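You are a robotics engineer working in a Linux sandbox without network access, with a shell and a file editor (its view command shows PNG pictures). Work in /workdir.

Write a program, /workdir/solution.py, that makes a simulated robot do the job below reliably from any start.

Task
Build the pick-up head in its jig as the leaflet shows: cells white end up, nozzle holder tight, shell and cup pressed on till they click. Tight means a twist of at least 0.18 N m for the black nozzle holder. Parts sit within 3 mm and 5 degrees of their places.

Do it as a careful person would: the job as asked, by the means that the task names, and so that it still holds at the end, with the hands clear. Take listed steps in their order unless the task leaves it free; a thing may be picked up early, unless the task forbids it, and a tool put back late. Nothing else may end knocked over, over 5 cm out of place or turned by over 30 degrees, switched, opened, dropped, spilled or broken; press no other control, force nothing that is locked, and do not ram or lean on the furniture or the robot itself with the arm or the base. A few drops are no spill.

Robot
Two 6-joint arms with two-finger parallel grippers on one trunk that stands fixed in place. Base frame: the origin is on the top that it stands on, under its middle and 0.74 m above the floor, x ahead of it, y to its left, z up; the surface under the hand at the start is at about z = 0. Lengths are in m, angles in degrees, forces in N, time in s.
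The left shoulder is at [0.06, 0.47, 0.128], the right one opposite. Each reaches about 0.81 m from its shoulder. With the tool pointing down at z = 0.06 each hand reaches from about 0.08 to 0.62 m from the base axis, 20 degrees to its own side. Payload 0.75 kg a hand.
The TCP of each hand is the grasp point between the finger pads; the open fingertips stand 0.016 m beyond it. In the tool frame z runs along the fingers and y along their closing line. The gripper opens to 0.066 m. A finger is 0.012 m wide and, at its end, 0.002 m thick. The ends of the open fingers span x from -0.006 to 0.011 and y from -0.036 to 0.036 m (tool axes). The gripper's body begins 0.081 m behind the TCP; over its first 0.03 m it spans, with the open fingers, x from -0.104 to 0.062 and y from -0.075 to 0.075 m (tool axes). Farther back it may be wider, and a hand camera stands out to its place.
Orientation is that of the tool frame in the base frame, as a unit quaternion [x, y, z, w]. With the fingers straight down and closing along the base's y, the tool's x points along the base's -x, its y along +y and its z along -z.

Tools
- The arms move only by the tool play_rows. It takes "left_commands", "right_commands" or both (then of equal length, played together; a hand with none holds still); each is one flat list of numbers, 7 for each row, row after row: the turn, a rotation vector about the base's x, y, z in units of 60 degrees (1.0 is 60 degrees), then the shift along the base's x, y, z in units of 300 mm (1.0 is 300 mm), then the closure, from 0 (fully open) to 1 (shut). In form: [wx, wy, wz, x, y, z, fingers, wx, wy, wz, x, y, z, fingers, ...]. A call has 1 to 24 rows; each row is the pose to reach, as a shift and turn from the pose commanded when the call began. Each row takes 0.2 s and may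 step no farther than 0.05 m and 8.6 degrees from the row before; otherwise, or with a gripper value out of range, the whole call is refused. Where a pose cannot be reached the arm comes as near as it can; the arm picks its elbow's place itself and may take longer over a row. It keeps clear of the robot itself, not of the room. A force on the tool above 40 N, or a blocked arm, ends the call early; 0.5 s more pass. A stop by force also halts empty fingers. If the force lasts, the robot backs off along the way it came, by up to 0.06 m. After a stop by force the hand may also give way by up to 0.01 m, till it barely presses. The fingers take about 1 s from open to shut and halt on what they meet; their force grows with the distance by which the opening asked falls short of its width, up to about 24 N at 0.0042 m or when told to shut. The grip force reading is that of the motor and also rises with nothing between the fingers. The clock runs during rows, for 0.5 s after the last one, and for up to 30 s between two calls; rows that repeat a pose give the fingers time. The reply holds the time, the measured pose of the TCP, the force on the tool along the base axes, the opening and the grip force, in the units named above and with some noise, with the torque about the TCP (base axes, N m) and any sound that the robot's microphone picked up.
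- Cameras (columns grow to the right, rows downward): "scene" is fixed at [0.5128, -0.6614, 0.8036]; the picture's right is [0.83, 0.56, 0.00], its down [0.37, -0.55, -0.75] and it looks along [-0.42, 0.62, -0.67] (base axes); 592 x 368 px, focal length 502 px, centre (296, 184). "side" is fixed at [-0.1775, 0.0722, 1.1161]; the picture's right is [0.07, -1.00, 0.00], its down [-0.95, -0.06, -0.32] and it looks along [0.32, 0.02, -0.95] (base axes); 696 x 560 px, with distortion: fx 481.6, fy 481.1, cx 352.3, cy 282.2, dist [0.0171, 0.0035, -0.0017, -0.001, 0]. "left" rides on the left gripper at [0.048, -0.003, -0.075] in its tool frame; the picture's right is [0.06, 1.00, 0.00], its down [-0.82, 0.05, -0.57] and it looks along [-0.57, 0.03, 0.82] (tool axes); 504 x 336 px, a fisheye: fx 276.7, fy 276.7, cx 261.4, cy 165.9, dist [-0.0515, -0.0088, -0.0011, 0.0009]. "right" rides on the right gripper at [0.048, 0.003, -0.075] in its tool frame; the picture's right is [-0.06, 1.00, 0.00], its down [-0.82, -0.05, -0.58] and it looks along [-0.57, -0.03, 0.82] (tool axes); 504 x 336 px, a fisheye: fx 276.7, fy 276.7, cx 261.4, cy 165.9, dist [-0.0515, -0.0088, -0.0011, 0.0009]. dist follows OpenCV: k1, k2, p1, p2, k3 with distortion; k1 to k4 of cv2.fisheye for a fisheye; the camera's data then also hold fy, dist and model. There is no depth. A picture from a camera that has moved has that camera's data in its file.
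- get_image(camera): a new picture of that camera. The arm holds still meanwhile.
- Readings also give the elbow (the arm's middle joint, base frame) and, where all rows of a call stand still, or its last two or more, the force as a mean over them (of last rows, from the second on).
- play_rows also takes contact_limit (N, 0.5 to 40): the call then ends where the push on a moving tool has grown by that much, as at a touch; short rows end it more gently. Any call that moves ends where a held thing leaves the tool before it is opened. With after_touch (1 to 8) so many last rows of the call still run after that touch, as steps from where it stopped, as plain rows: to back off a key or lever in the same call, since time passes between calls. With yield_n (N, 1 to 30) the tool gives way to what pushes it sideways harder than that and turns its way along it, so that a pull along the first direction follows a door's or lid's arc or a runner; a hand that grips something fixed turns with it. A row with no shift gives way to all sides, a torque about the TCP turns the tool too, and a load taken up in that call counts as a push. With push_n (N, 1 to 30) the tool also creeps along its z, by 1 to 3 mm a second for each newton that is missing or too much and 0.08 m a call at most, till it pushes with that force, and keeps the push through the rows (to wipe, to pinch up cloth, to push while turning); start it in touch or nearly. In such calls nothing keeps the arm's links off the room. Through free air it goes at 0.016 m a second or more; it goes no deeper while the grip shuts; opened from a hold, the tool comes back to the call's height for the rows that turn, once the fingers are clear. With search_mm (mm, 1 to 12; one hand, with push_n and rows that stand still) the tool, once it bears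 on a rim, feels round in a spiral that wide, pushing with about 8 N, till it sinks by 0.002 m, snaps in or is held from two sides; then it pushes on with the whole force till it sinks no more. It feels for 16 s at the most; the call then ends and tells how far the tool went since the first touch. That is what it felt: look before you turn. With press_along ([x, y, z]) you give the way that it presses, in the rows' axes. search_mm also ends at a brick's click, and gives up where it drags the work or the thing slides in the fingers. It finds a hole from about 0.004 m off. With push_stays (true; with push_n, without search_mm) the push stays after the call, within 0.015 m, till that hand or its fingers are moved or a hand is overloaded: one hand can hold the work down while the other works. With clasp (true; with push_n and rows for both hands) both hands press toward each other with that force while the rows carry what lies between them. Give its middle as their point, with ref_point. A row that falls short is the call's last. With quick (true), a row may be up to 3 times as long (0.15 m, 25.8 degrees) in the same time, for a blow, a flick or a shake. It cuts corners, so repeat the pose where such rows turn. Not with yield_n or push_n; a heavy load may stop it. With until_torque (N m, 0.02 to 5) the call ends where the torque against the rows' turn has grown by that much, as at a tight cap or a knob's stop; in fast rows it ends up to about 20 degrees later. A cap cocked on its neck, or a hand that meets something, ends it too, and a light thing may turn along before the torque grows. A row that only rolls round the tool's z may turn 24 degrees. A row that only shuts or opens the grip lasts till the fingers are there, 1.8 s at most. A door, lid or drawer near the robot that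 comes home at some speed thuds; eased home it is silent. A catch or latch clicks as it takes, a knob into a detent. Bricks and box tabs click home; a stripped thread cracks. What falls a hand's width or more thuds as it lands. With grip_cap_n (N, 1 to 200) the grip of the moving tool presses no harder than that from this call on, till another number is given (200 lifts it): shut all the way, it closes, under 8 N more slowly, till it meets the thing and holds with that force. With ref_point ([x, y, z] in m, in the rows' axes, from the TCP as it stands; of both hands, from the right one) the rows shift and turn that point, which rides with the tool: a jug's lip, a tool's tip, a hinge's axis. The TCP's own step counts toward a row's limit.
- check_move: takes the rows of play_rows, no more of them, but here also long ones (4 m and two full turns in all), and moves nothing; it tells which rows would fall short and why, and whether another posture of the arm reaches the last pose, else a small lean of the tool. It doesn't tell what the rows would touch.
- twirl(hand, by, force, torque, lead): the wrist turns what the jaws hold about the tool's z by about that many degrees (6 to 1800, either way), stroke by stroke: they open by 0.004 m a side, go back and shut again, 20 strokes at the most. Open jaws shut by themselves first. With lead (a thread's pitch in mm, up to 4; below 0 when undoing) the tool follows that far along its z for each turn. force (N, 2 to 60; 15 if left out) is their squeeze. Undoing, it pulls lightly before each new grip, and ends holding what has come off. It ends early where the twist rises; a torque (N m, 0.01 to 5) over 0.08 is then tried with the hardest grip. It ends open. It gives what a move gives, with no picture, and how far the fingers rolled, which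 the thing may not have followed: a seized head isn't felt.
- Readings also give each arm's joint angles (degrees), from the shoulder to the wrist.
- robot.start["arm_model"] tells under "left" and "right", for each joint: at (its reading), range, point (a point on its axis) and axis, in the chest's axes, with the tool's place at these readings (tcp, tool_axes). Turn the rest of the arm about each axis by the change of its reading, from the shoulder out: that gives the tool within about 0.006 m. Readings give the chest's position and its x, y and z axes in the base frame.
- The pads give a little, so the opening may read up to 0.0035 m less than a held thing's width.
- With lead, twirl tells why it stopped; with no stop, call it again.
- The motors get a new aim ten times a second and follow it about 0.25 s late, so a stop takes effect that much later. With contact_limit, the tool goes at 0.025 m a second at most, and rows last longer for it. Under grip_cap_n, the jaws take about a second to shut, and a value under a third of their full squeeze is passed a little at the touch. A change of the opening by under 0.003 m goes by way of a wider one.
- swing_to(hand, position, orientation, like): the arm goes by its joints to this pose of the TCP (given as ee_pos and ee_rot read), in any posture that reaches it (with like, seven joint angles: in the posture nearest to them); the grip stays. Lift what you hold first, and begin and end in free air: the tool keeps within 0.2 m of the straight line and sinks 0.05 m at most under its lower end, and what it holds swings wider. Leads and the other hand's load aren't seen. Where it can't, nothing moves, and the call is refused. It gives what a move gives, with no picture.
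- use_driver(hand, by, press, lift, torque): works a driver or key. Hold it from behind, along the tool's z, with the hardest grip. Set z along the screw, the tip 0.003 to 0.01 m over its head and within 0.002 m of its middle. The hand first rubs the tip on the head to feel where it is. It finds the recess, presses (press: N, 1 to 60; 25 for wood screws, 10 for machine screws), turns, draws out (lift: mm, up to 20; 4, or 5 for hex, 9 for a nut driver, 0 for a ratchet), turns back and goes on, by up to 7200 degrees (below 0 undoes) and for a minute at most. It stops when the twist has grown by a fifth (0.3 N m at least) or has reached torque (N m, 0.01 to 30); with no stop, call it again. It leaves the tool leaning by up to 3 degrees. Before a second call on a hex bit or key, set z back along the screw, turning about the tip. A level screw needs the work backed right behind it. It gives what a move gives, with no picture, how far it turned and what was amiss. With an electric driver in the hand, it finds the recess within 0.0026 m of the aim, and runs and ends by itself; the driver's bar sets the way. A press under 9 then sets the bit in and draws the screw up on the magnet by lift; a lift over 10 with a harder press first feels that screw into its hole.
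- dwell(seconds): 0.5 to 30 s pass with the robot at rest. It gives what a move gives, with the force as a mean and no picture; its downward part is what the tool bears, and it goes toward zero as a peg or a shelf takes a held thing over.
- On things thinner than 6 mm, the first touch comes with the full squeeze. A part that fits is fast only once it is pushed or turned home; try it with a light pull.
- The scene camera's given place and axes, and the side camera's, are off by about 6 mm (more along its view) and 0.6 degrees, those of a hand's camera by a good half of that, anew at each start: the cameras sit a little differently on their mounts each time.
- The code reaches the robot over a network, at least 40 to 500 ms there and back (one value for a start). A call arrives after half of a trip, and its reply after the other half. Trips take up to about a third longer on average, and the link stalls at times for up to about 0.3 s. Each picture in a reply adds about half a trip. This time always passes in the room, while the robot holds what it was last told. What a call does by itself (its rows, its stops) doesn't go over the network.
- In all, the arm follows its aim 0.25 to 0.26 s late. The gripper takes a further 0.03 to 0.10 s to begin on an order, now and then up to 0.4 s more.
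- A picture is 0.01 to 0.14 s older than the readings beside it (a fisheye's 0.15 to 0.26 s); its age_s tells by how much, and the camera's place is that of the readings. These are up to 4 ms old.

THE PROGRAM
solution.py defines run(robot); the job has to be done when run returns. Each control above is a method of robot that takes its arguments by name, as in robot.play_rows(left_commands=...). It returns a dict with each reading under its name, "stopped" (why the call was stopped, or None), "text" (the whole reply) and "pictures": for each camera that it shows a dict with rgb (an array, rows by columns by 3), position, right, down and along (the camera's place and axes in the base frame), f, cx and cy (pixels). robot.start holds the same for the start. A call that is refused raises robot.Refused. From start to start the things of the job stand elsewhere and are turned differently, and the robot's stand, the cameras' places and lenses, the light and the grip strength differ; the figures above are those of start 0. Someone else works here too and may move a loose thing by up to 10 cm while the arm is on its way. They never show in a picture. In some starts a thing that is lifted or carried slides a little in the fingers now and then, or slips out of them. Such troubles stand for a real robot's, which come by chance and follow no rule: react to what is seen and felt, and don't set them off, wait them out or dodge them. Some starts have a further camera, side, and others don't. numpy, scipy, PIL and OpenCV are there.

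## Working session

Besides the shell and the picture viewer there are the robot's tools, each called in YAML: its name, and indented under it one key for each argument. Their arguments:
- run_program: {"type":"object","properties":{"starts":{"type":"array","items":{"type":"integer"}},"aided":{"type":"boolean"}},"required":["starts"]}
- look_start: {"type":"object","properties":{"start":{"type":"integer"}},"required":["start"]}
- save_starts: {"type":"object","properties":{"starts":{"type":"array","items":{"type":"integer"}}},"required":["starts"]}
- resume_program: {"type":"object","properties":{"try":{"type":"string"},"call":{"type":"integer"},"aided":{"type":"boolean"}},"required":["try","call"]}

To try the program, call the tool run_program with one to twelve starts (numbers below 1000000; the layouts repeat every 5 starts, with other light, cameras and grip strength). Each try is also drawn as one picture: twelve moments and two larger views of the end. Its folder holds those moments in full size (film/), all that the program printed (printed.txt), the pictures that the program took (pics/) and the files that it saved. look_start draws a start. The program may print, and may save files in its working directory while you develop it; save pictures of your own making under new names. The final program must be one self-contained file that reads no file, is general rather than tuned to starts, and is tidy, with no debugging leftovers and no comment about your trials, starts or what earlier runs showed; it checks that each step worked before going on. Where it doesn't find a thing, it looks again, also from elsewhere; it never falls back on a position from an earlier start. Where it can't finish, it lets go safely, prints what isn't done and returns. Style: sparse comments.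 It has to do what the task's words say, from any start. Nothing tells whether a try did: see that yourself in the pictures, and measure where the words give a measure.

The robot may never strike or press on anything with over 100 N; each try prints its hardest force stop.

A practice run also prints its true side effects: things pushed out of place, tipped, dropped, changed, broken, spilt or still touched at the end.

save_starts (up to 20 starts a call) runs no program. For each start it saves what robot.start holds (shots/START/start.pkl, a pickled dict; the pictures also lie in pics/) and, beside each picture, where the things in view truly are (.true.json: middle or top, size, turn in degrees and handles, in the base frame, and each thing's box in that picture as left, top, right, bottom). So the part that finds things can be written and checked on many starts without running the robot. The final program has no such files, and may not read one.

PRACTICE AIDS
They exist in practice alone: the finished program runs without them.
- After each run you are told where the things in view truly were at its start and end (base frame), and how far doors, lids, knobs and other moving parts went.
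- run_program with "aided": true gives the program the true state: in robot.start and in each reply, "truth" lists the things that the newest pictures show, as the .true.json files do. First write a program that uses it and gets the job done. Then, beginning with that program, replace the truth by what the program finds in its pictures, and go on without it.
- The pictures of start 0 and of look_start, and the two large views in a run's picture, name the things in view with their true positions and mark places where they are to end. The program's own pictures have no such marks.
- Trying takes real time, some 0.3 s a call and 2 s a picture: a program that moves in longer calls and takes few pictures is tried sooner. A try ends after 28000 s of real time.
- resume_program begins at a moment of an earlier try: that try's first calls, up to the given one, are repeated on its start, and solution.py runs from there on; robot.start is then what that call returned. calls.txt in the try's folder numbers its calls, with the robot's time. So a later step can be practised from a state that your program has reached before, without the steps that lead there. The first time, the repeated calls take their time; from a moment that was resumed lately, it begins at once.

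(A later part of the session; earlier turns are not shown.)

```bash
cd /workdir && sed -n 660,1060p solution.py
```

```text
SLACK = spread(0.8, 0.8, 0.25, 0.25)
JITTER = spread(0.15, 0.15, 0.07, 0.07)
ARM_ERRORS = np.r_[np.full(6, 3 * DEG), np.full(3, 2.5 * MM), SLACK]
ROUND = ("rest", "cell", "pump", "filter", "seal ring", "nozzle holder", "cup")
ALL_ROUND = np.arange(0, 360, 5) * DEG
# Shares of a body's edges that match a picture.
SEEN, SURE = 0.45, 0.65
Fit = namedtuple("Fit", "share edges info pull")


class Body:
    """A thing of the job; place is its pose on the bench or, while it is held, in the hand."""

    def __init__(self, kind, place=None):
        self.kind, self.solids, self.place = kind, SHAPES[kind], place
        self.holder = self.slot = None
        self.taken = self.seated = self.clicked = self.fallen = False
        self.relays, self.missed, self.score, self.bad_holds = 0, 0, 0, []
        self.height = max(s.z1 for s in self.solids)
        self.radius = max(np.hypot(*(s.half + abs(s.at))) + max(s.r, s.radius(s.z1)) for s in self.solids)
        self.pose = place

    @property
    def middle(self):
        return apply(self.pose, UP * self.height / 2)

    def stances(self):
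        """The ways it can rest on the table: upright, on its side and on its head."""
        side = max(s.r + s.half[0] for s in self.solids)
        lying = frame(UP * side, rot([0, np.pi / 2, 0])) @ frame(-UP * self.height / 2)
        ways = [np.eye(4), lying, frame(UP * self.height, rot([0, np.pi, 0]))]
        return ways[:{"seal ring": 1, "cup": 3}.get(self.kind, 2)]

    def turns(self):
        return ALL_ROUND[::2 if self.kind in ROUND else 18]

    def distance(self, X):
        X = apply(inv(self.pose), X)
        return np.min([s.distance(X) for s in self.solids], 0)

    def leeway(self, along, across):
        """The doubt that comes of sliding, by so many mm, along the bench or the pads and across them."""
        if self.holder is None:
            return np.diag((spread(1, 1, 4, 2) * along if self.fallen else spread(along, across, across, along)) ** 2)
        root = lever(self.place[:3, 3]) * [along * MM, across * MM, along * MM, across * 2 * DEG, along * 1.5 * DEG, across * 2 * DEG]
        return root @ root.T


class Map:
    """A Kalman filter over the poses of the bodies and the errors of the arms."""

    def __init__(self, arms, bodies):
        self.arms, self.bodies = arms, bodies
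        for i, arm in enumerate(arms):
            arm.slot, arm.last_look = np.arange(15) + 15 * i, arm.q
        for i, body in enumerate(bodies):
            body.slot = np.arange(6) + 15 * len(arms) + 6 * i
        self.P = np.diag(np.r_[np.tile(ARM_ERRORS, len(arms)), np.zeros(6 * len(bodies))] ** 2)
        self.random = np.random.default_rng(0)

    @property
    def known(self):
        return [b for b in self.bodies if b.place is not None]

    def refresh(self, view=None):
        for body in self.known:
            hand = body.holder
            body.pose = body.place if hand is None else hand.true_pose(view.q if view and view.arm is hand else hand.q) @ body.place
        if view:
            view.pose = view.arm.true_pose(view.q) @ view.arm.mount

    def hand_rows(self, arm, q, point):
        """How a point that rides on the hand is nudged by the state."""
        T, J = arm.forward(q + arm.offsets)
        G = np.zeros((6, len(self.P)))
        G[:, arm.slot] = lever(point - T[:3, 3]) @ np.c_[J, np.eye(6)[:, :3], np.eye(6)]
        return G

    def body_rows(self, body, point):
        G = np.zeros((6, len(self.P)))
        G[:, body.slot] = lever(point - body.pose[:3, 3])
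        return G

    def put(self, body, place, sigma, rows=None, holder=None):
        """Sets a body down anew; rows tell how its pose hangs on the rest of the state."""
        body.place, body.holder = place, holder
        rows = np.zeros((6, len(self.P))) if rows is None else rows
        cross = rows @ self.P
        own = cross @ rows.T + np.diag(sigma ** 2)
        self.P[body.slot], self.P[:, body.slot] = cross, cross.T
        self.P[np.ix_(body.slot, body.slot)] = own
        self.refresh()

    def put_on(self, body, parent, offset, sigma):
        pose = parent.pose @ offset
        self.put(body, pose, sigma, self.body_rows(parent, pose[:3, 3]))

    def loosen(self, body, along, across):
        self.P[np.ix_(body.slot, body.slot)] += body.leeway(along, across)

    def forget(self, body):
        body.place = body.holder = None

    def nudge(self, d, view):
        for arm in self.arms:
            e = d[arm.slot]
            arm.offsets, arm.shift, arm.slack = arm.offsets + e[:6], arm.shift + e[6:9], arm.slack + e[9:]
        for body in self.known:
            body.place = nudged(body.place, d[body.slot])
        self.refresh(view)

    def enter(self, view):
        """Lets the arm's slack wander as far as it has moved, and places the view."""
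        arm = view.arm
        kept = np.exp(-np.linalg.norm((view.q - arm.last_look) * [1, 1, 1, 1, 1, 0.5]) / (70 * DEG))
        slot, arm.last_look, arm.slack = arm.slot[9:], view.q, arm.slack * kept
        self.P[slot] *= kept
        self.P[:, slot] *= kept
        self.P[slot, slot] += (1 - kept ** 2) * SLACK ** 2 + JITTER ** 2
        arm.mask_fingers(view)
        view.balance(arm.cast)
        self.refresh(view)

    def seen_rows(self, view, body):
        """How the state nudges a body as this camera sees it."""
        origin = body.pose[:3, 3]
        G = self.body_rows(body, origin)
        if body.holder is view.arm:
            return np.kron(np.eye(2), view.arm.true_pose(view.q)[:3, :3]) @ G
        return G - self.hand_rows(view.arm, view.q, origin)

    def best_guess(self, view, body, doubt, others=()):
        """The nudge, among those that the doubt allows, that lays the body's edges best on the picture."""
        edges = Edges(view, body, self.known + list(others), 4.0)
        if len(edges) < 6:
            return np.zeros(6), None
        values, vectors = np.linalg.eigh(doubt)
        root = vectors * np.sqrt(values.clip(0))
        X, t = edges.placed(body.pose)
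        blur = np.sqrt(((view.slopes(X, view.normals(X, t)[1], body.pose[:3, 3]) @ root) ** 2).sum(1).mean())
        best, reach, count = np.zeros(6), 1.6, int(np.clip(25 * blur ** 2, 40, 2000))
        while True:
            trials = best + reach * np.vstack([np.zeros(6), self.random.normal(size=(count, 6))])
            scores = edges.agreement(body.pose, trials @ root.T, float(np.clip(blur * reach / 4, 1.6, 3)))
            k = (scores - 0.004 * (trials ** 2).sum(1)).argmax()
            best, reach, count = trials[k], reach / 3, 150
            if blur * reach < 0.6:
                return root @ best, scores[k]

    def fit(self, view, body, doubt):
        """Fits a body to a view, within the doubt about its pose. Gives None if too little of it shows."""
        d, score = self.best_guess(view, body, doubt)
        if score is None:
            return None
        if score < 0.25:
            return Fit(0.0, 0, None, None)
        expected = body.pose
        for width in (3.0, 2.0, 2.0):
            body.pose = nudged(expected, d)
            edges = Edges(view, body, self.known)
            body.pose = expected
            if len(edges) < 10:
                return None
            target, n, merit = edges.measure(nudged(expected, d), width)
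            # Blur and shade move all the edges of a solid in or out by a part of a pixel.
            swell = (edges.source[:, None] == np.arange(len(body.solids))) * edges.outward[:, None]
            grown = np.zeros(len(body.solids))
            for _ in range(3):
                pose = nudged(expected, d)
                X = edges.placed(pose)[0]
                miss = ((target - view.project(X)) * n).sum(1)
                J = view.slopes(X, n, pose[:3, 3])
                weight = merit / (1 + ((miss - swell @ grown) / (0.3 * width)) ** 2) * min(3.0, 120 / len(edges))
                K = np.c_[J, swell]
                A, b = K.T @ (K * weight[:, None]), K.T @ (weight * (miss + J @ d))
                own = np.linalg.inv(A[6:, 6:] + np.eye(len(grown)) / 0.4 ** 2)
                info, pull = A[:6, :6] - A[:6, 6:] @ own @ A[6:, :6], b[:6] - A[:6, 6:] @ own @ b[6:]
                gain = np.linalg.inv(np.eye(6) + info @ doubt)
                d = doubt @ gain @ pull
                grown = own @ (b[6:] - A[6:, :6] @ d)
        share = ((merit > 0) & (abs(miss - swell @ grown) < 1)).mean()
        return Fit(share if d @ gain @ pull < 45 else min(share, 0.4), len(edges), gain @ info, gain @ pull)

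    def track(self, view, body):
        """Corrects the map by one body in a view. Gives the share of its edges that match."""
        G = self.seen_rows(view, body)
        fit = self.fit(view, body, G @ self.P @ G.T)
        if fit is None:
            return None
        for slide, doubtful, sure in [] if body.seated else [(3, 0.8, 0.6), (10, SEEN, 0.7)][:1 + (body.holder is not None)]:
            if fit.share < doubtful:
                wider = self.P.copy()
                wider[np.ix_(body.slot, body.slot)] += body.leeway(slide, 0.3)
                moved = self.fit(view, body, G @ wider @ G.T)
                if moved and moved.edges > 20 and moved.share > max(fit.share + 0.15, sure):
                    fit, self.P = moved, wider
        if fit.share >= SEEN:
            cross = self.P @ G.T
            self.P = self.P - cross @ fit.info @ cross.T
            self.P = (self.P + self.P.T) / 2
            self.nudge(cross @ fit.pull, view)
        return fit.share

    def observe(self, view):
        """Updates the map from all that a view shows; view.match tells how well each body was seen."""
        self.enter(view)
        view.match = {}
        eye = view.pose[:3, 3]
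        near = [b for b in self.known if np.linalg.norm(b.middle - eye) < 0.42 and b.holder in (None, view.arm) and b.kind != "rest"]
        for body in sorted(near, key=lambda b: (b.holder is None, -b.radius / np.linalg.norm(b.middle - eye))):
            if body.holder is None:
                self.loosen(body, 0.05, 0.005)
            view.match[body] = self.track(view, body)
            if view.match[body] is not None:
                body.missed = (body.missed + 1) * (view.match[body] < SEEN)
        return view

    def choose(self, view, body, parent, guesses):
        """Tries places of a body on a parent, each with its doubt, and keeps the one that the view shows."""
        merits = []
        for place, sigma in guesses:
            self.put_on(body, parent, place, sigma)
            self.refresh(view)
            G = self.seen_rows(view, body)
            fit = self.fit(view, body, G @ self.P @ G.T)
            merits.append(fit.share * fit.edges / (fit.edges + 10) if fit else 0)
        self.put_on(body, parent, *guesses[np.argmax(merits)])
        self.refresh(view)
        if (self.track(view, body) or 0) < 0.5:
            self.forget(body)
        return body.place is not None

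    def discover(self, view, group, stances, allowed):
        """Seeks a group of bodies, given with their offsets, all over a view. Gives a score and a pose."""
        self.refresh(view)
        found = []
        for stance in stances:
            stand_ins = [Body(b.kind, stance @ offset) for b, offset in group]
            kind = stand_ins[0].kind
            count = None if abs(stance[2, 2]) < 0.5 else 1 if kind in ROUND else 18 if kind == "shell" else None
            for pose in candidates(view, stand_ins, ALL_ROUND[:count], allowed):
                scores = []
                for stand_in in stand_ins:
                    stand_in.pose = pose @ stand_in.place
                for stand_in in stand_ins:
                    if stand_in.kind != "rest":
                        scores.append(self.best_guess(view, stand_in, np.diag(spread(3, 3, 1, 3) ** 2), stand_ins)[1])
                if scores[0] is not None:
                    found.append((np.mean([0.3 if s is None else s for s in scores]), pose @ stance))
        return max(found, key=lambda f: f[0], default=(0, None))


def surface(bodies, margin=0.009):
    """Points on the bodies and on the table round them, as seen from above and sorted by material."""
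    reach = max(np.linalg.norm(b.middle[:2]) + max(b.radius, b.height / 2) for b in bodies) + margin
    steps = np.arange(-reach, reach, 0.0015)
    grid = np.stack(np.meshgrid(steps, steps, [0.0]), -1).reshape(-1, 3)
    eye = 5 * UP
    rays = unit(grid - eye)
    depth, material = -eye[2] / rays[:, 2], np.zeros(len(grid), int)
    for body in bodies:
        for solid in body.solids:
            d = solid.cast(apply(inv(body.pose), eye), rays @ body.pose[:3, :3])[0]
            material[d < depth], depth = solid.material, np.minimum(d, depth)
    X = eye + rays * depth[:, None]
    outside = cv2.distanceTransform((material == 0).reshape(len(steps), -1).astype(np.uint8), cv2.DIST_L2, 3).ravel() * 0.0015
    wanted = (material > 0) | (abs(outside - 0.8 * margin) < 0.2 * margin)
    groups = [np.flatnonzero(wanted & (material == m)) for m in sorted(set(material), key=lambda m: m == 0)]
    return [(X[g[np.linspace(0, len(g) - 1, 23).astype(int)]], material[g[0]]) for g in groups if len(g) > 4]


def candidates(view, bodies, yaws, allowed, count=4):
    """The places on the table where bodies that are posed about the origin look most like what the view shows."""
    groups = surface(bodies)
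    pitch = 0.005 if len(bodies) > 1 else 0.003
    spots = np.stack(np.meshgrid(np.arange(-0.25, 0.37, pitch), np.arange(-0.43, 0.43, pitch), [0.0]), -1)[:, :, 0]
    points = np.vstack([np.c_[X, np.full(len(X), m)] for X, m in groups if m])
    key = points[np.linalg.norm(points[:, :2], axis=1).argmin()]
    uv, eye = view.project(spots + UP * key[2]), view.pose[:3, 3]
    alike = np.max([likeness(view.sample(view.tones, uv), m) for _, m in groups if m], 0)
    spots = spots[(alike > 0.15) & view.sees(uv) & allowed(spots) & (np.linalg.norm(spots - eye, axis=-1) < 1.5 * eye[2])]
    poses = np.c_[np.repeat(spots, len(yaws), 0), np.tile(yaws, len(spots))]
    score = np.zeros(len(poses))
    for part, size in ((slice(0, 23, 6), 3000), (slice(None), 300)):
        score[:] = 0
        for X, material in groups if len(poses) else []:
            c, s = np.cos(poses[:, 3:]), np.sin(poses[:, 3:])
            x, y, z = X[part].T
            uv = view.project(poses[:, None, :3] + np.stack([c * x - s * y, s * x + c * y, z + 0 * c], -1))
            seen = view.sees(uv)
            score += np.log(((likeness(view.sample(view.tones, uv), material) * seen).sum(1) + 0.02 * len(x))
                            / (seen.sum(1) + 0.2 * len(x))) / len(groups)
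        order = np.argsort(-score)[:size]
        poses, score = poses[order], score[order]
    picked = []
    for pose in poses[score > np.log(0.2)]:
        if len(picked) < count and all(np.linalg.norm(pose[:2] - p[:2]) > 0.012 or abs(wrap(pose[3] - p[3])) > 0.6 for p in picked):
            picked.append(pose)
    return [standing(x, y, yaw) for x, y, _, yaw in picked]


# Balls (x, y, z, radius) for the hand behind its fingers, the robot's leaning mast and the arms' feet.
HAND = np.array([[-85, 0, -105, 26], [-50, 0, -100, 24], [48, 0, -85, 15], [0, 0, -110, 36],
                 [0, 58, -97, 20], [0, -58, -97, 20], [0, 0, -160, 28], [0, 0, -210, 30]]) * MM
TRUNK = np.array([[0, 0, 0.012, 0.046], [0, 0, 0.05, 0.034]]
                 + [[0.02 - 0.32 * z, 0, z, 0.018] for z in np.arange(0.06, 0.5, 0.015)]
                 + [[x, y, z, r] for y in (-0.47, 0.47) for x, z, r in
                    ((0.06, 0.03, 0.065), (0.06, 0.12, 0.05), (0.06, 0.19, 0.03), (-0.07, 0.02, 0.05))])
# Going by its readings, the robot keeps these balls (four on each finger, then the hand's)
# off its mast and off these drums (x, y, half length, radius, top).
GUARDED = np.array([[4, 0, 12, 11], [3, 3, -8, 17], [0, 5, -30, 24], [1, 7, -54, 33],
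                    [-3, 53, -91, 30], [-94, 8, -114, 23], [-55, 1, -118, 22], [54, 5, -84, 11]]) * MM
MAST = np.array([[17, 0, 54], [-142, 0, 500]]) * MM
DRUMS = np.array([[50, 470, 0, 105, 85], [78, 470, 0, 99, 81], [-53, 470, 46, 60, 94], [0, 0, 0, 48, 54]]) * MM
SHOULDER_X, WRIST = 0.06, 0.214
LEAFLET_WIDTH = 0.42
JIG_TO_WALL, JIG_TO_BACK = 0.575, 0.225


def hand_balls(pose, opening):
    z = np.array([16, 8, 0, -8, -16, -30, -45, -65])
    back, front = np.interp(z, [-40, 16], [-21, -2]), np.interp(z, [-40, 16], [21, 10])
    thick = np.interp(z, [-45, 16], [30, 2])
    fingers = [np.c_[x * MM, s * (y * MM + opening / 2), z * MM, 0 * z]
               for x in (back, (back + front) / 2, front) for y in (0 * z, thick) for s in (-1, 1)]
    balls = np.vstack(fingers + [HAND])
    return apply(pose, balls[:, :3]), balls[:, 3]


def leave(arm, q, opening):
    """How far the arm is from where the robot refuses to go."""
    tool, joints, _ = arm.chain(q)
    balls = GUARDED + np.outer(np.arange(len(GUARDED)) < 4, [0, opening / 2, 0, 0])
    forearm = np.linspace(joints[2], apply(tool, -WRIST * UP), 12)
    X = np.vstack([apply(tool, balls[:, :3]), apply(tool, balls[:, :3] * [1, -1, 1]), forearm]) * [1, arm.side, 1]
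    x, y, z = X.T[..., None]
    side = np.hypot((abs(x - DRUMS[:, 0]) - DRUMS[:, 2]).clip(0), y - DRUMS[:, 1]) - DRUMS[:, 3]
    drums = np.hypot(side.clip(0), (z - DRUMS[:, 4]).clip(0)) + np.maximum(side, z - DRUMS[:, 4]).clip(None, 0)
    mast = np.linalg.norm(np.cross(X - MAST[0], unit(MAST[1] - MAST[0])), axis=1) - 0.017
    return (np.c_[drums, mast].min(1) - np.r_[balls[:, 3], balls[:, 3], np.full(9, 0.053), 0.045, 0.033, 0.033]).min()


class Room:
    """What the hands must keep clear of: the robot's trunk and the leaflets, which lean before or behind it."""

    def __init__(self):
        self.rows = np.arange(-0.34, 0.345, 0.005)
        self.side, self.foot = 0, np.full(len(self.rows), 0.28)

    def sheets(self, views, bodies, side):
        """Straight sheets on one side of the robot, each with how much of what looks like paper it covers."""
        columns = np.arange(0.09, 0.4, 0.005)
        spots = np.stack(np.meshgrid(SHOULDER_X + side * columns, self.rows, [0.0]), -1)[:, :, 0]
        seen = [(view.sees(view.project(spots)) & ~hidden(view.pose[:3, 3], spots, bodies))
                / np.linalg.norm(spots - view.pose[:3, 3], axis=-1) ** 4 for view in views]
        votes = sum(s * contrast(view.sample(view.tones, view.project(spots)), WHITE, TABLE) for s, view in zip(seen, views))
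        behind = np.cumsum((votes / (sum(seen) + 20))[:, ::-1], 1)[:, ::-1]
        for middle in self.rows[::2]:
            rows = np.flatnonzero(abs(self.rows - middle) < LEAFLET_WIDTH / 2)
            for slant in np.arange(-0.25, 0.26, 0.05):
                feet = columns[:, None] + slant * (self.rows[rows] - middle)
                scores = behind[rows, np.searchsorted(columns, feet).clip(0, len(columns) - 1)].sum(1)
                yield scores.max(), side, columns[scores.argmax()], middle, slant

    def find_leaflet(self, views, bodies):
        _, self.side, foot, middle, slant = max(max(self.sheets(views, bodies, side)) for side in (1, -1))
        beyond = (abs(self.rows - middle) - LEAFLET_WIDTH / 2 - 0.02).clip(0)
        # A second leaflet leans at the back of the bench.
        back = min([0.28] + [self.side * (b.pose[0, 3] - SHOULDER_X) + JIG_TO_BACK for b in bodies if b.kind == "jig"])
        self.foot = np.minimum(foot - 0.015 + slant * (self.rows - middle) + 3 * beyond, back)

    def behind(self, X):
        """How far points lie behind the leaflet's face."""
        out = X[..., 0] - SHOULDER_X
        return ((self.side * out if self.side else abs(out)) - np.interp(X[..., 1], self.rows, self.foot) - 0.52 * X[..., 2]) * 0.89

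    def crowding(self, arm, q, opening, bodies=()):
        """Zero for a hand with room all round, about one where it comes close to touching something."""
        pose = arm.true_pose(q)
        X, r = hand_balls(pose, opening)
        trunk = (np.linalg.norm(X[:, None] - TRUNK[:, :3], axis=-1) - TRUNK[:, 3] - r[:, None]).min()
        leaflet = -max((self.behind(X) + r).max(), self.behind(apply(pose, -WRIST * UP)) + 0.05)
        wanted = 0.007 + r * 0.4
        lacks = [(0.03 - trunk) / 0.015, (0.015 - leaflet) / 0.015, (0.4 * r - X[:, 2] + r).max() / 0.004,
                 (0.015 + arm.caution - leave(arm, q, opening)) / 0.008]
        lacks += [((wanted - b.distance(X) + r) / wanted).max() for b in bodies if np.linalg.norm(b.middle - pose[:3, 3]) < 0.17 + b.radius]
        return (np.clip(lacks, 0, None) ** 2).sum()


def hidden(eye, spots, bodies):
    """Which spots lie behind one of the bodies."""
    to = (spots - eye).reshape(-1, 3)
    depth = np.min([s.cast(apply(inv(b.pose), eye), unit(to) @ b.pose[:3, :3])[0] for b in bodies for s in b.solids]
                   + [np.full(len(to), np.inf)], 0)
    return (depth < np.linalg.norm(to, axis=1)).reshape(spots.shape[:-1])


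def elbow_out(arm, q):
    """How far the upper arm sticks out sideways beyond the room that it has."""
    return (0.025 - 0.3 * np.sin(q[1])) * np.sin(q[0]) * arm.side + 0.045 * abs(np.cos(q[0])) - arm.elbow_room
```

```bash
cd /workdir && sed -n 1060,1440p solution.py
```

```text
def swung(pose, point, turn):
    return frame(point, rot(turn)) @ frame(-point) @ pose


def raised(pose, height):
    return frame(UP * height) @ pose


def pointing_down(point, yaw):
    return frame(point, rot(UP * yaw) @ DOWN)


def eased(arm, pose, near=None):
    """Joint readings for a pose, with the hand leaning as far as it takes to reach it or to keep the elbow in."""
    axis = unit(np.cross(UP, pose[:3, 3] - arm.shoulder)) * (-1 if arm.joints_for(pose, near) is None else 1)
    for lean in np.arange(0, 50, 2) * DEG:
        q = arm.joints_for(swung(pose, pose[:3, 3], axis * lean), near)
        if q is not None and elbow_out(arm, q) < 0:
            return q


STATIONS = [(0.22, 0.24, 180), (0.1, 0.27, -90), (0.12, 0.22, -90), (0.13, 0.15, -90), (0.14, 0.06, -90)]


class Bench:
    """Knows where the things are, and gets the hands from place to place among them."""

    def __init__(self, robot):
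        self.room, heard = Room(), []
        self.arms = [Arm(robot, "left", heard), Arm(robot, "right", heard)]
        self.jig, self.plate, self.rack, self.rest = map(Body, ("jig", "end plate", "rack", "rest"))
        self.jig.seated = self.plate.seated = True
        self.parts = [Body(kind) for kind in ("cell", "cell", "pump", "shell", "filter", "seal ring", "nozzle holder", "cup")]
        cell, other_cell, pump, self.shell, self.filter, self.ring, self.holder, self.cup = self.parts
        self.map = Map(self.arms, [self.jig, self.plate, self.rack, self.rest] + self.parts)
        racked = [(b, frame([0.045 * i - 0.0675, 0, 0.004])) for i, b in enumerate((self.filter, pump, cell, other_cell))]
        self.groups = [[(self.jig, np.eye(4)), (self.plate, frame(UP * 0.008))], [(self.rack, np.eye(4))] + racked,
                       [(self.ring, frame(UP * 0.012)), (self.rest, np.eye(4))]]
        self.groups += [[(b, np.eye(4))] for b in (self.shell, self.holder, self.cup)]

    def look(self, arm):
        """Updates the map by a new picture, and seeks in it what someone has moved."""
        view = self.map.observe(arm.picture())
        for group in self.groups[1:]:
            body = group[0][0]
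            if not body.taken and view.match.get(body) is not None and view.match[body] < 0.3:
                self.enter(view, [(b, offset) for b, offset in group if not b.taken], SURE)
        return view

    def sees(self, arm, body):
        return (self.look(arm).match.get(body) or 0) >= SEEN

    def others(self, part):
        return [b for b in self.map.known if b is not part and b.holder is None]

    def headroom(self, arm, pose):
        """How far a pose has to be raised to pass over everything that stands on the bench."""
        X, r = hand_balls(pose, arm.opening)
        if arm.load:
            ends = apply(pose @ arm.load.place, [0 * UP, arm.load.height * UP])
            X, r = np.vstack([X, ends]), np.r_[r, 0.005, 0.005]
        tops = [b.middle[2] + b.height / 2 + 0.02 - 1.5 * (np.linalg.norm((X - b.middle)[:, :2], axis=1) - r - 0.05).clip(0)
                for b in self.others(None)]
        return max(0, (np.max(tops + [0.085 + 0 * r], 0) + r - X[:, 2]).max())

    def overhead(self, arm, q):
        pose = arm.true_pose(q)
        lifts = np.linspace(self.headroom(arm, pose), 0, 6)
        return next((p for p in (eased(arm, raised(pose, h), q) for h in lifts) if p is not None), q)

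    def route(self, arm, end):
        """Joint readings for the way across the bench, round the mast where it is in the way."""
        near, far = (eased(arm, pointing_down([0.17, y * arm.side, 0.14], -arm.side * 70 * DEG)) for y in (0.15, -0.06))
        routes = []
        for stops in ([], [near], [far], [near, far], [far, near]):
            keys = [arm.q] + [np.r_[q[:5], arm.q[5]] for q in stops[:1]] + [np.r_[q[:5], end[5]] for q in stops] + [end]
            path = [self.overhead(arm, q) for q in [arm.q] + [q for a, b in zip(keys, keys[1:]) for q in arm.line(a, b, 0.03)]]
            crowding = [self.room.crowding(arm, q, arm.opening) for q in path]
            worst = max(max(crowding) - max(crowding[0], crowding[-1]), 0.3)
            routes.append((worst + 0.01 * len(path), worst, path))
            if worst == 0.3:
                break
        _, worst, path = min(routes, key=lambda r: r[0])
        if worst > 4:
            raise Trouble(f"the {arm.name} arm finds no way")
        return path

    def travel(self, arm, goal, stay_up=False):
        """Up, across and down to a pose."""
        self.map.refresh()
        end = eased(arm, goal)
        if end is None:
            raise Trouble(f"the {arm.name} arm cannot reach {goal[:3, 3].round(3)}")
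        across = self.route(arm, end)
        down = [] if stay_up else arm.line(across[-1], end, 0.012)
        arm.follow(arm.line(arm.q, across[0], 0.015) + across[1:] + down, 0.25)
        self.map.refresh()

    def station(self, arm, x, y, facing, z=0.24):
        self.travel(arm, pointing_down([x, y * arm.side, z], facing * arm.side * DEG))

    def park(self, arm):
        self.station(arm, 0.28, 0.38, -30, 0.28)

    def parked(self, arm):
        return np.linalg.norm(arm.pose[:3, 3] - [0.28, 0.38 * arm.side, 0.28]) < 0.06

    def engage(self, arm):
        """Gets the other arm out of this one's way."""
        for other in self.arms:
            if other is not arm and not self.parked(other):
                self.park(other)

    def may_be(self, body, spots):
        """Where a thing may be: not behind the leaflet, nor at its twin's place, nor the shell on the jig's bright plate."""
        rivals = [b for b in self.others(body) if b.kind == body.kind or (body, b) == (self.shell, self.jig)]
        return np.all([self.room.behind(spots) < 0.01] + [b.distance(spots) > 0.02 for b in rivals], 0)

    def enter(self, view, group, needed, stances=(np.eye(4),), least=0.45):
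        """Puts a group into the map if the view shows it, with at least this share of its edges matching."""
        body, offset = group[0]
        score, pose = self.map.discover(view, group, stances, lambda spots: self.may_be(body, spots))
        if score < least:
            return False
        before = [part.place for part, _ in group]
        body.fallen = body.taken or bool(body.bad_holds) or pose[2, 2] < 0.5
        rows = self.map.hand_rows(view.arm, view.q, pose[:3, 3]) * np.array([1, 1, 0, 0, 0, 1])[:, None]
        self.map.put(body, pose @ offset, spread(6, 3, 8, 5) if body.fallen else spread(6, 0.1, 0.1, 4), rows)
        for part, place in group[1:]:
            self.map.put_on(part, body, inv(offset) @ place, spread(0.4, 0.1, 0.03 if part is self.plate else 0.4, 0.7))
        for part, _ in group:
            view.match[part] = part is self.rest or self.map.track(view, part)
        if (view.match[body] or 0) >= needed:
            body.score = score
            return True
        for (part, _), place in zip(group, before):
            self.map.put(part, place, spread(2, 0.1, 0.1, 2))
        return False

    def enter_missing(self, view):
        for group in self.groups:
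            if group[0][0].place is None:
                self.enter(view, group, SEEN)

    def survey(self):
        for arm in self.arms:
            away = arm.pose[:3, 3] - arm.shoulder
            x, y, _ = arm.shoulder + away * min(1, 0.4 / np.hypot(*away[:2]))
            arm.glide(frame([min(x, 0.32), y, max(arm.pose[2, 3], 0.28)], arm.pose[:3, :3]))
            self.park(arm)
        seen = []
        for arm in self.arms:
            views = []
            for station in STATIONS:
                self.station(arm, *station)
                views.append(arm.picture())
            self.park(arm)
            arm.find_cast(views)
            arm.calibrate(views)
            for view in views:
                self.enter_missing(self.map.observe(view))
            seen += views
        for view in seen:
            self.map.refresh(view)
        self.room.find_leaflet(seen, self.map.known)
        for body in self.map.known:
            if not self.may_be(body, body.pose[:3, 3]):
                self.map.forget(body)
        for view in seen:
            self.enter_missing(view)
            # A picture on the leaflet can pass for the cup, but not as well as the cup itself.
            if self.cup.place is not None and self.cup.score < 0.85:
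                self.enter(view, [(self.cup, np.eye(4))], SURE, least=self.cup.score + 0.1)

    def spot(self, view, part, needed):
        """Seeks a part all over a view, where it was laid out and on the bare table."""
        for group in self.groups:
            left = [(b, offset) for b, offset in group if b is part or not b.taken]
            if part in dict(left) and len(left) > 1 and self.enter(view, left, needed) and (view.match[part] or 0) >= SEEN:
                return True
        self.map.forget(part)
        stances = part.stances()[:3 if part.taken else 2 if part.bad_holds or needed < SURE else 1]
        return part is not self.plate and self.enter(view, [(part, np.eye(4))], needed, stances)

    def scan(self):
        """Views from where the hands are, and then from all over the bench."""
        for arm in sorted(self.arms, key=self.parked):
            if not self.parked(arm):
                yield self.look(arm)
            self.engage(arm)
            for station in STATIONS[::-1] + [(SHOULDER_X + 0.12 * self.room.side, 0.2, -90)]:
                self.station(arm, *station)
                yield self.look(arm)

    def seek(self, part):
        """Looks round till a view shows a part for sure, or else makes do with a fair likeness."""
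        views = []
        for view in self.scan():
            views.append(view)
            if self.spot(view, part, SURE):
                return
        if not any(self.spot(view, part, SEEN) for view in views):
            raise Trouble(f"the {part.kind} is nowhere to be seen")


# Width between the pads, opening to come with, TCP height on the part and its axis ahead of the TCP, how far off that it may be
# held, height of the hold when it lies, lift to clear, and the opening and the height at which the fingertips can push it down.
Grip = namedtuple("Grip", "width opening height ahead play waist lift straddle top")
GRIPS = {"cell": Grip(0.014, 0.03, 0.043, 0.0025, 0.004, 0.036, 0.032, 0.002, 0.0492),
         "pump": Grip(0.0155, 0.031, 0.046, 0.002, 0.003, 0.035, 0.032, 0.008, 0.046),
         "shell": Grip(0.046, 0.064, 0.046, 0.0025, 0.012, 0.04, 0.045, 0.032, 0.0561),
         "filter": Grip(0.014, 0.03, 0.029, 0.004, 0.002, 0.017, 0.025, 0.002, 0.024),
         "seal ring": Grip(0.0045, 0.066, 0.0019, 0.005, 0, 0.0025, 0.025, 0.027, 0.005),
         "nozzle holder": Grip(0.032, 0.054, 0.024, 0.0, 0.004, 0.015, 0.05, 0.022, 0.022),
         "cup": Grip(0.0147, 0.034, 0.019, 0.004, 0.002, 0.008, 0.025, 0.011, 0.018)}
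# The body that takes a part, the part's place in it, how far it goes in from the mouth, and how far the hand goes with it.
Seat = namedtuple("Seat", "base place depth lead_in")
RING_WALL = 0.0152
THREAD = 0.0055
TIGHT = 0.235
RELAY = dict.fromkeys(GRIPS, 7.0) | {"seal ring": 2.5}
PECKS = np.array([[0, 0], [0, 0], [0, 0], [0.8, 0], [-0.8, 0], [0, 0.8], [0, -0.8], [0, 0],
                  [1.1, 1.1], [-1.1, -1.1], [1.1, -1.1], [-1.1, 1.1], [2, 0], [-2, 0], [0, 2], [0, -2]]) * MM


def seat_in(base, x, y, z, depth, lead_in):
    return Seat(base, frame(np.array([x, y, z]) * MM), depth * MM, lead_in * MM)


def differ(pose, other):
    """Whether a part lies so differently that its hold has to be planned anew."""
    return np.linalg.norm((pose - other)[:3, 3]) > 0.012 or pose[:3, 2] @ other[:3, 2] < np.cos(7 * DEG)


def holds_on(part):
    """Poses of the hand in a part's own axes, each with its cost."""
    grip, ring = GRIPS[part.kind], part.kind == "seal ring"
    if part.pose[2, 2] < 0.7 and not ring:
        for lean in np.radians([-55, 50, -48, -65, -90, -130]):
            depth = min(TIP, (grip.width / 2 - 0.002 - 0.005 * abs(np.cos(lean))) / abs(np.sin(lean)))
            yield 0.0, frame(UP * grip.waist, rot([0, lean, 0]) @ DOWN) @ frame([-0.0047, 0, depth - TIP])
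        return
    ways = [(lean, 0) for lean in (6, 12, 20, 28, 36)] + [(lean, grip.play) for lean in (28, 36, 44)]
    for lean, aside in [(0, 0)] + [(s * lean * DEG, s * aside) for lean, aside in ways for s in (1, -1)]:
        # The ring would squash, so the fingertips pinch it by its wall, which they hold well only when nearly upright.
        point = np.array([grip.ahead, 0, 0]) + ring * np.array([0, RING_WALL, TIP + 0.003 * abs(np.tan(lean))])
        cost = (lean / ((4.5 if ring else 22) * DEG)) ** 2 + 0.3 * (lean != 0) + 0.5 * (aside != 0)
        yield cost, frame([aside, 0, grip.height], rot([0, lean, 0]) @ DOWN) @ frame(-point)


class Job(Bench):
    def __init__(self, robot):
        super().__init__(robot)
        plate, shell = self.plate, self.shell
        seats = [seat_in(plate, 9.6, 9.5, 6, 13.2, 8), seat_in(plate, 9.6, -9.5, 6, 13.2, 8), seat_in(plate, -9.4, 0, 6.2, 13, 7),
                 seat_in(plate, 0, 0, 12.2, 7, 6), seat_in(shell, 0, 0, 56, 14, 8), seat_in(shell, 0, 0, 56.1, 14, 3),
                 seat_in(shell, 0, 0, 61, 9, 5), seat_in(self.holder, 0, 0, 44.2, 6.8, 6)]
        self.seats, self.to_do = dict(zip(self.parts, seats)), list(self.parts)
        self.seats[plate] = seat_in(self.jig, 0, 0, 8, 0, 0)

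    def home(self, part):
        return self.seats[part].base.pose @ self.seats[part].place

    def entry(self, part):
        """A part's pose in its seat when the hand lets it go."""
        return raised(self.home(part), self.seats[part].depth - self.seats[part].lead_in)

    def awkwardness(self, arm, pose, lift, opening, part, haste=0.05):
        """The cost of having the hand at a pose and lift above it; infinite where the arm cannot."""
        low = arm.joints_for(pose)
        high = None if low is None else arm.joints_for(raised(pose, lift), low)
        if high is None or any(elbow_out(arm, q) > 0 or leave(arm, q, opening) < arm.caution for q in (low, high)):
            return np.inf
        near = [b for b in self.others(part) if part is not self.ring or b not in (self.rest, self.shell, self.filter)]
        strain = (low[5] / (130 * DEG)) ** 4 + (low[3] / (60 * DEG)) ** 2 + max(0, (52 * DEG - high[2]) / (9 * DEG)) ** 2
        strain += max(0, (35 * DEG - low[4]) / (4 * DEG)) ** 2
        crowding = max(self.room.crowding(arm, low, opening, near), self.room.crowding(arm, high, opening))
        return 3 * crowding + 0.3 * strain + 4 * pose[2, 1] ** 2 + haste * abs(low[5] - arm.q[5])

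    def best_turn(self, arm, part, held, goal):
        """The cost and the best turn about the vertical for a part, held so, at a goal."""
        grip = GRIPS[part.kind]
        return min((self.awkwardness(arm, goal @ spin(turn) @ inv(held), grip.lift, grip.width + 0.008, part)
                    + 5 * (part is self.shell and turn != 0), turn) for turn in part.turns())

    def plan_grasp(self, arm, part):
        """The cost of taking a part to its seat, or to the other arm, and the hand's pose for it in the part's own axes."""
        grip, best = GRIPS[part.kind], (np.inf, None)
        for cost, hold in holds_on(part):
            onward = None
            for turn in part.turns() if cost < best[0] else []:
                T = spin(turn) @ hold
                total = cost + self.awkwardness(arm, part.pose @ T, grip.lift, grip.opening, part)
                total += sum(3 * (np.linalg.norm(gap(part.pose @ T, miss) / spread(20, 20, 25, 25)) < 1) for miss in part.bad_holds)
                if part is self.ring:
                    # A ring that leans on something is free at its low side, one that has tipped on its rest at its high side.
                    rise = part.pose[2, :2] @ unit(T[:2, 3])
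                    total += 6 * (np.hypot(*part.pose[2, :2]) + (rise if part.middle[2] < 0.011 else -rise))
                if total < best[0]:
                    if onward is None or part.kind not in ROUND:
                        onward = min(self.best_turn(arm, part, inv(T), self.entry(part))[0], RELAY[part.kind])
                    best = min(best, (total + onward, T), key=lambda c: c[0])
        return best

    def take_hold(self, arm, part):
        """Enters a part as held: the pads have centred it and set it parallel to themselves."""
        held = inv(arm.pose) @ part.pose
        pivot = apply(held, UP * np.clip(apply(inv(held), [0.004, 0, 0.008])[2], 0, part.height))
        if part.kind in ROUND:
            axis = held[:3, 2]
            turn = np.cross(axis, unit(axis * [1, 0, 1]))
        else:
            face = held[:3, abs(held[1, :2]).argmax()]
            turn = np.cross(face * np.sign(face[1]), [0, 1, 0])
        aside = RING_WALL * (part is self.ring) - pivot[1]
        self.map.put(part, frame([0, aside, 0]) @ swung(held, pivot, turn), np.zeros(6), holder=arm)
        self.map.loosen(part, 0.6 if part is self.ring else 1.0, 0.25)
        arm.load, part.taken, part.fallen = part, True, False
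        for group in self.groups:
            for body in [b for b, _ in group if not b.taken] if part in dict(group) else []:
                self.map.loosen(body, 1.5, 0.1)

    def holds(self, arm, part):
        return abs(arm.opening - GRIPS[part.kind].width) < 0.0027

    def check_load(self, arm):
        """Looks at what the hand holds, which may have slid or gone."""
        part = arm.load
        if not self.holds(arm, part):
            raise Trouble(f"the {part.kind} is not between the fingers")
        self.map.loosen(part, 0.15, 0.03)
        self.look(arm)

    def fetch(self, part):
        """Takes a part up with the arm that suits it best, and gives that arm."""
        grip = GRIPS[part.kind]
        for _ in range(6):
            if part.place is None:
                self.seek(part)
            if part is self.shell:
                self.square_up(part)
            cost, hold, arm = min((self.plan_grasp(arm, part) + (arm,) for arm in self.arms), key=lambda p: p[0])
            if cost == np.inf:
                raise Trouble(f"the {part.kind} is out of reach")
            self.engage(arm)
            arm.closure = 1 - grip.opening / FULL_OPENING
            planned = part.pose
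            try:
                self.travel(arm, raised(part.pose @ hold, grip.lift + 0.01), stay_up=True)
            except Trouble:
                part.bad_holds.append(planned @ hold)
                raise
            view = self.look(arm)
            if (view.match.get(part) or 0) < SEEN:
                self.map.forget(part)
                self.spot(view, part, SURE)
                continue
            if differ(part.pose, planned):
                continue
            self.travel(arm, raised(part.pose @ hold, grip.lift))
            seen = self.sees(arm, part)
            if seen and differ(part.pose, planned):
                continue
            if seen and self.awkwardness(arm, part.pose @ hold, grip.lift, grip.opening, part) > 1.5 * cost + 2:
                part.bad_holds.append(planned @ hold)
                continue
            if seen and self.come_down(arm, part, hold) and self.close_on(arm, part, part.pose @ hold):
                self.take_hold(arm, part)
                arm.glide(raised(arm.pose, grip.lift), 0.004)
                self.check_load(arm)
                return arm
            part.bad_holds.append(planned @ hold)
            self.map.forget(part)
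            self.let_go(arm)
            self.back_off(arm, grip.lift + 0.025)
        raise Trouble(f"the {part.kind} could not be picked up")

    def come_down(self, arm, part, hold):
        """Brings the open fingers to their hold on a part. False if it is lost from sight."""
```

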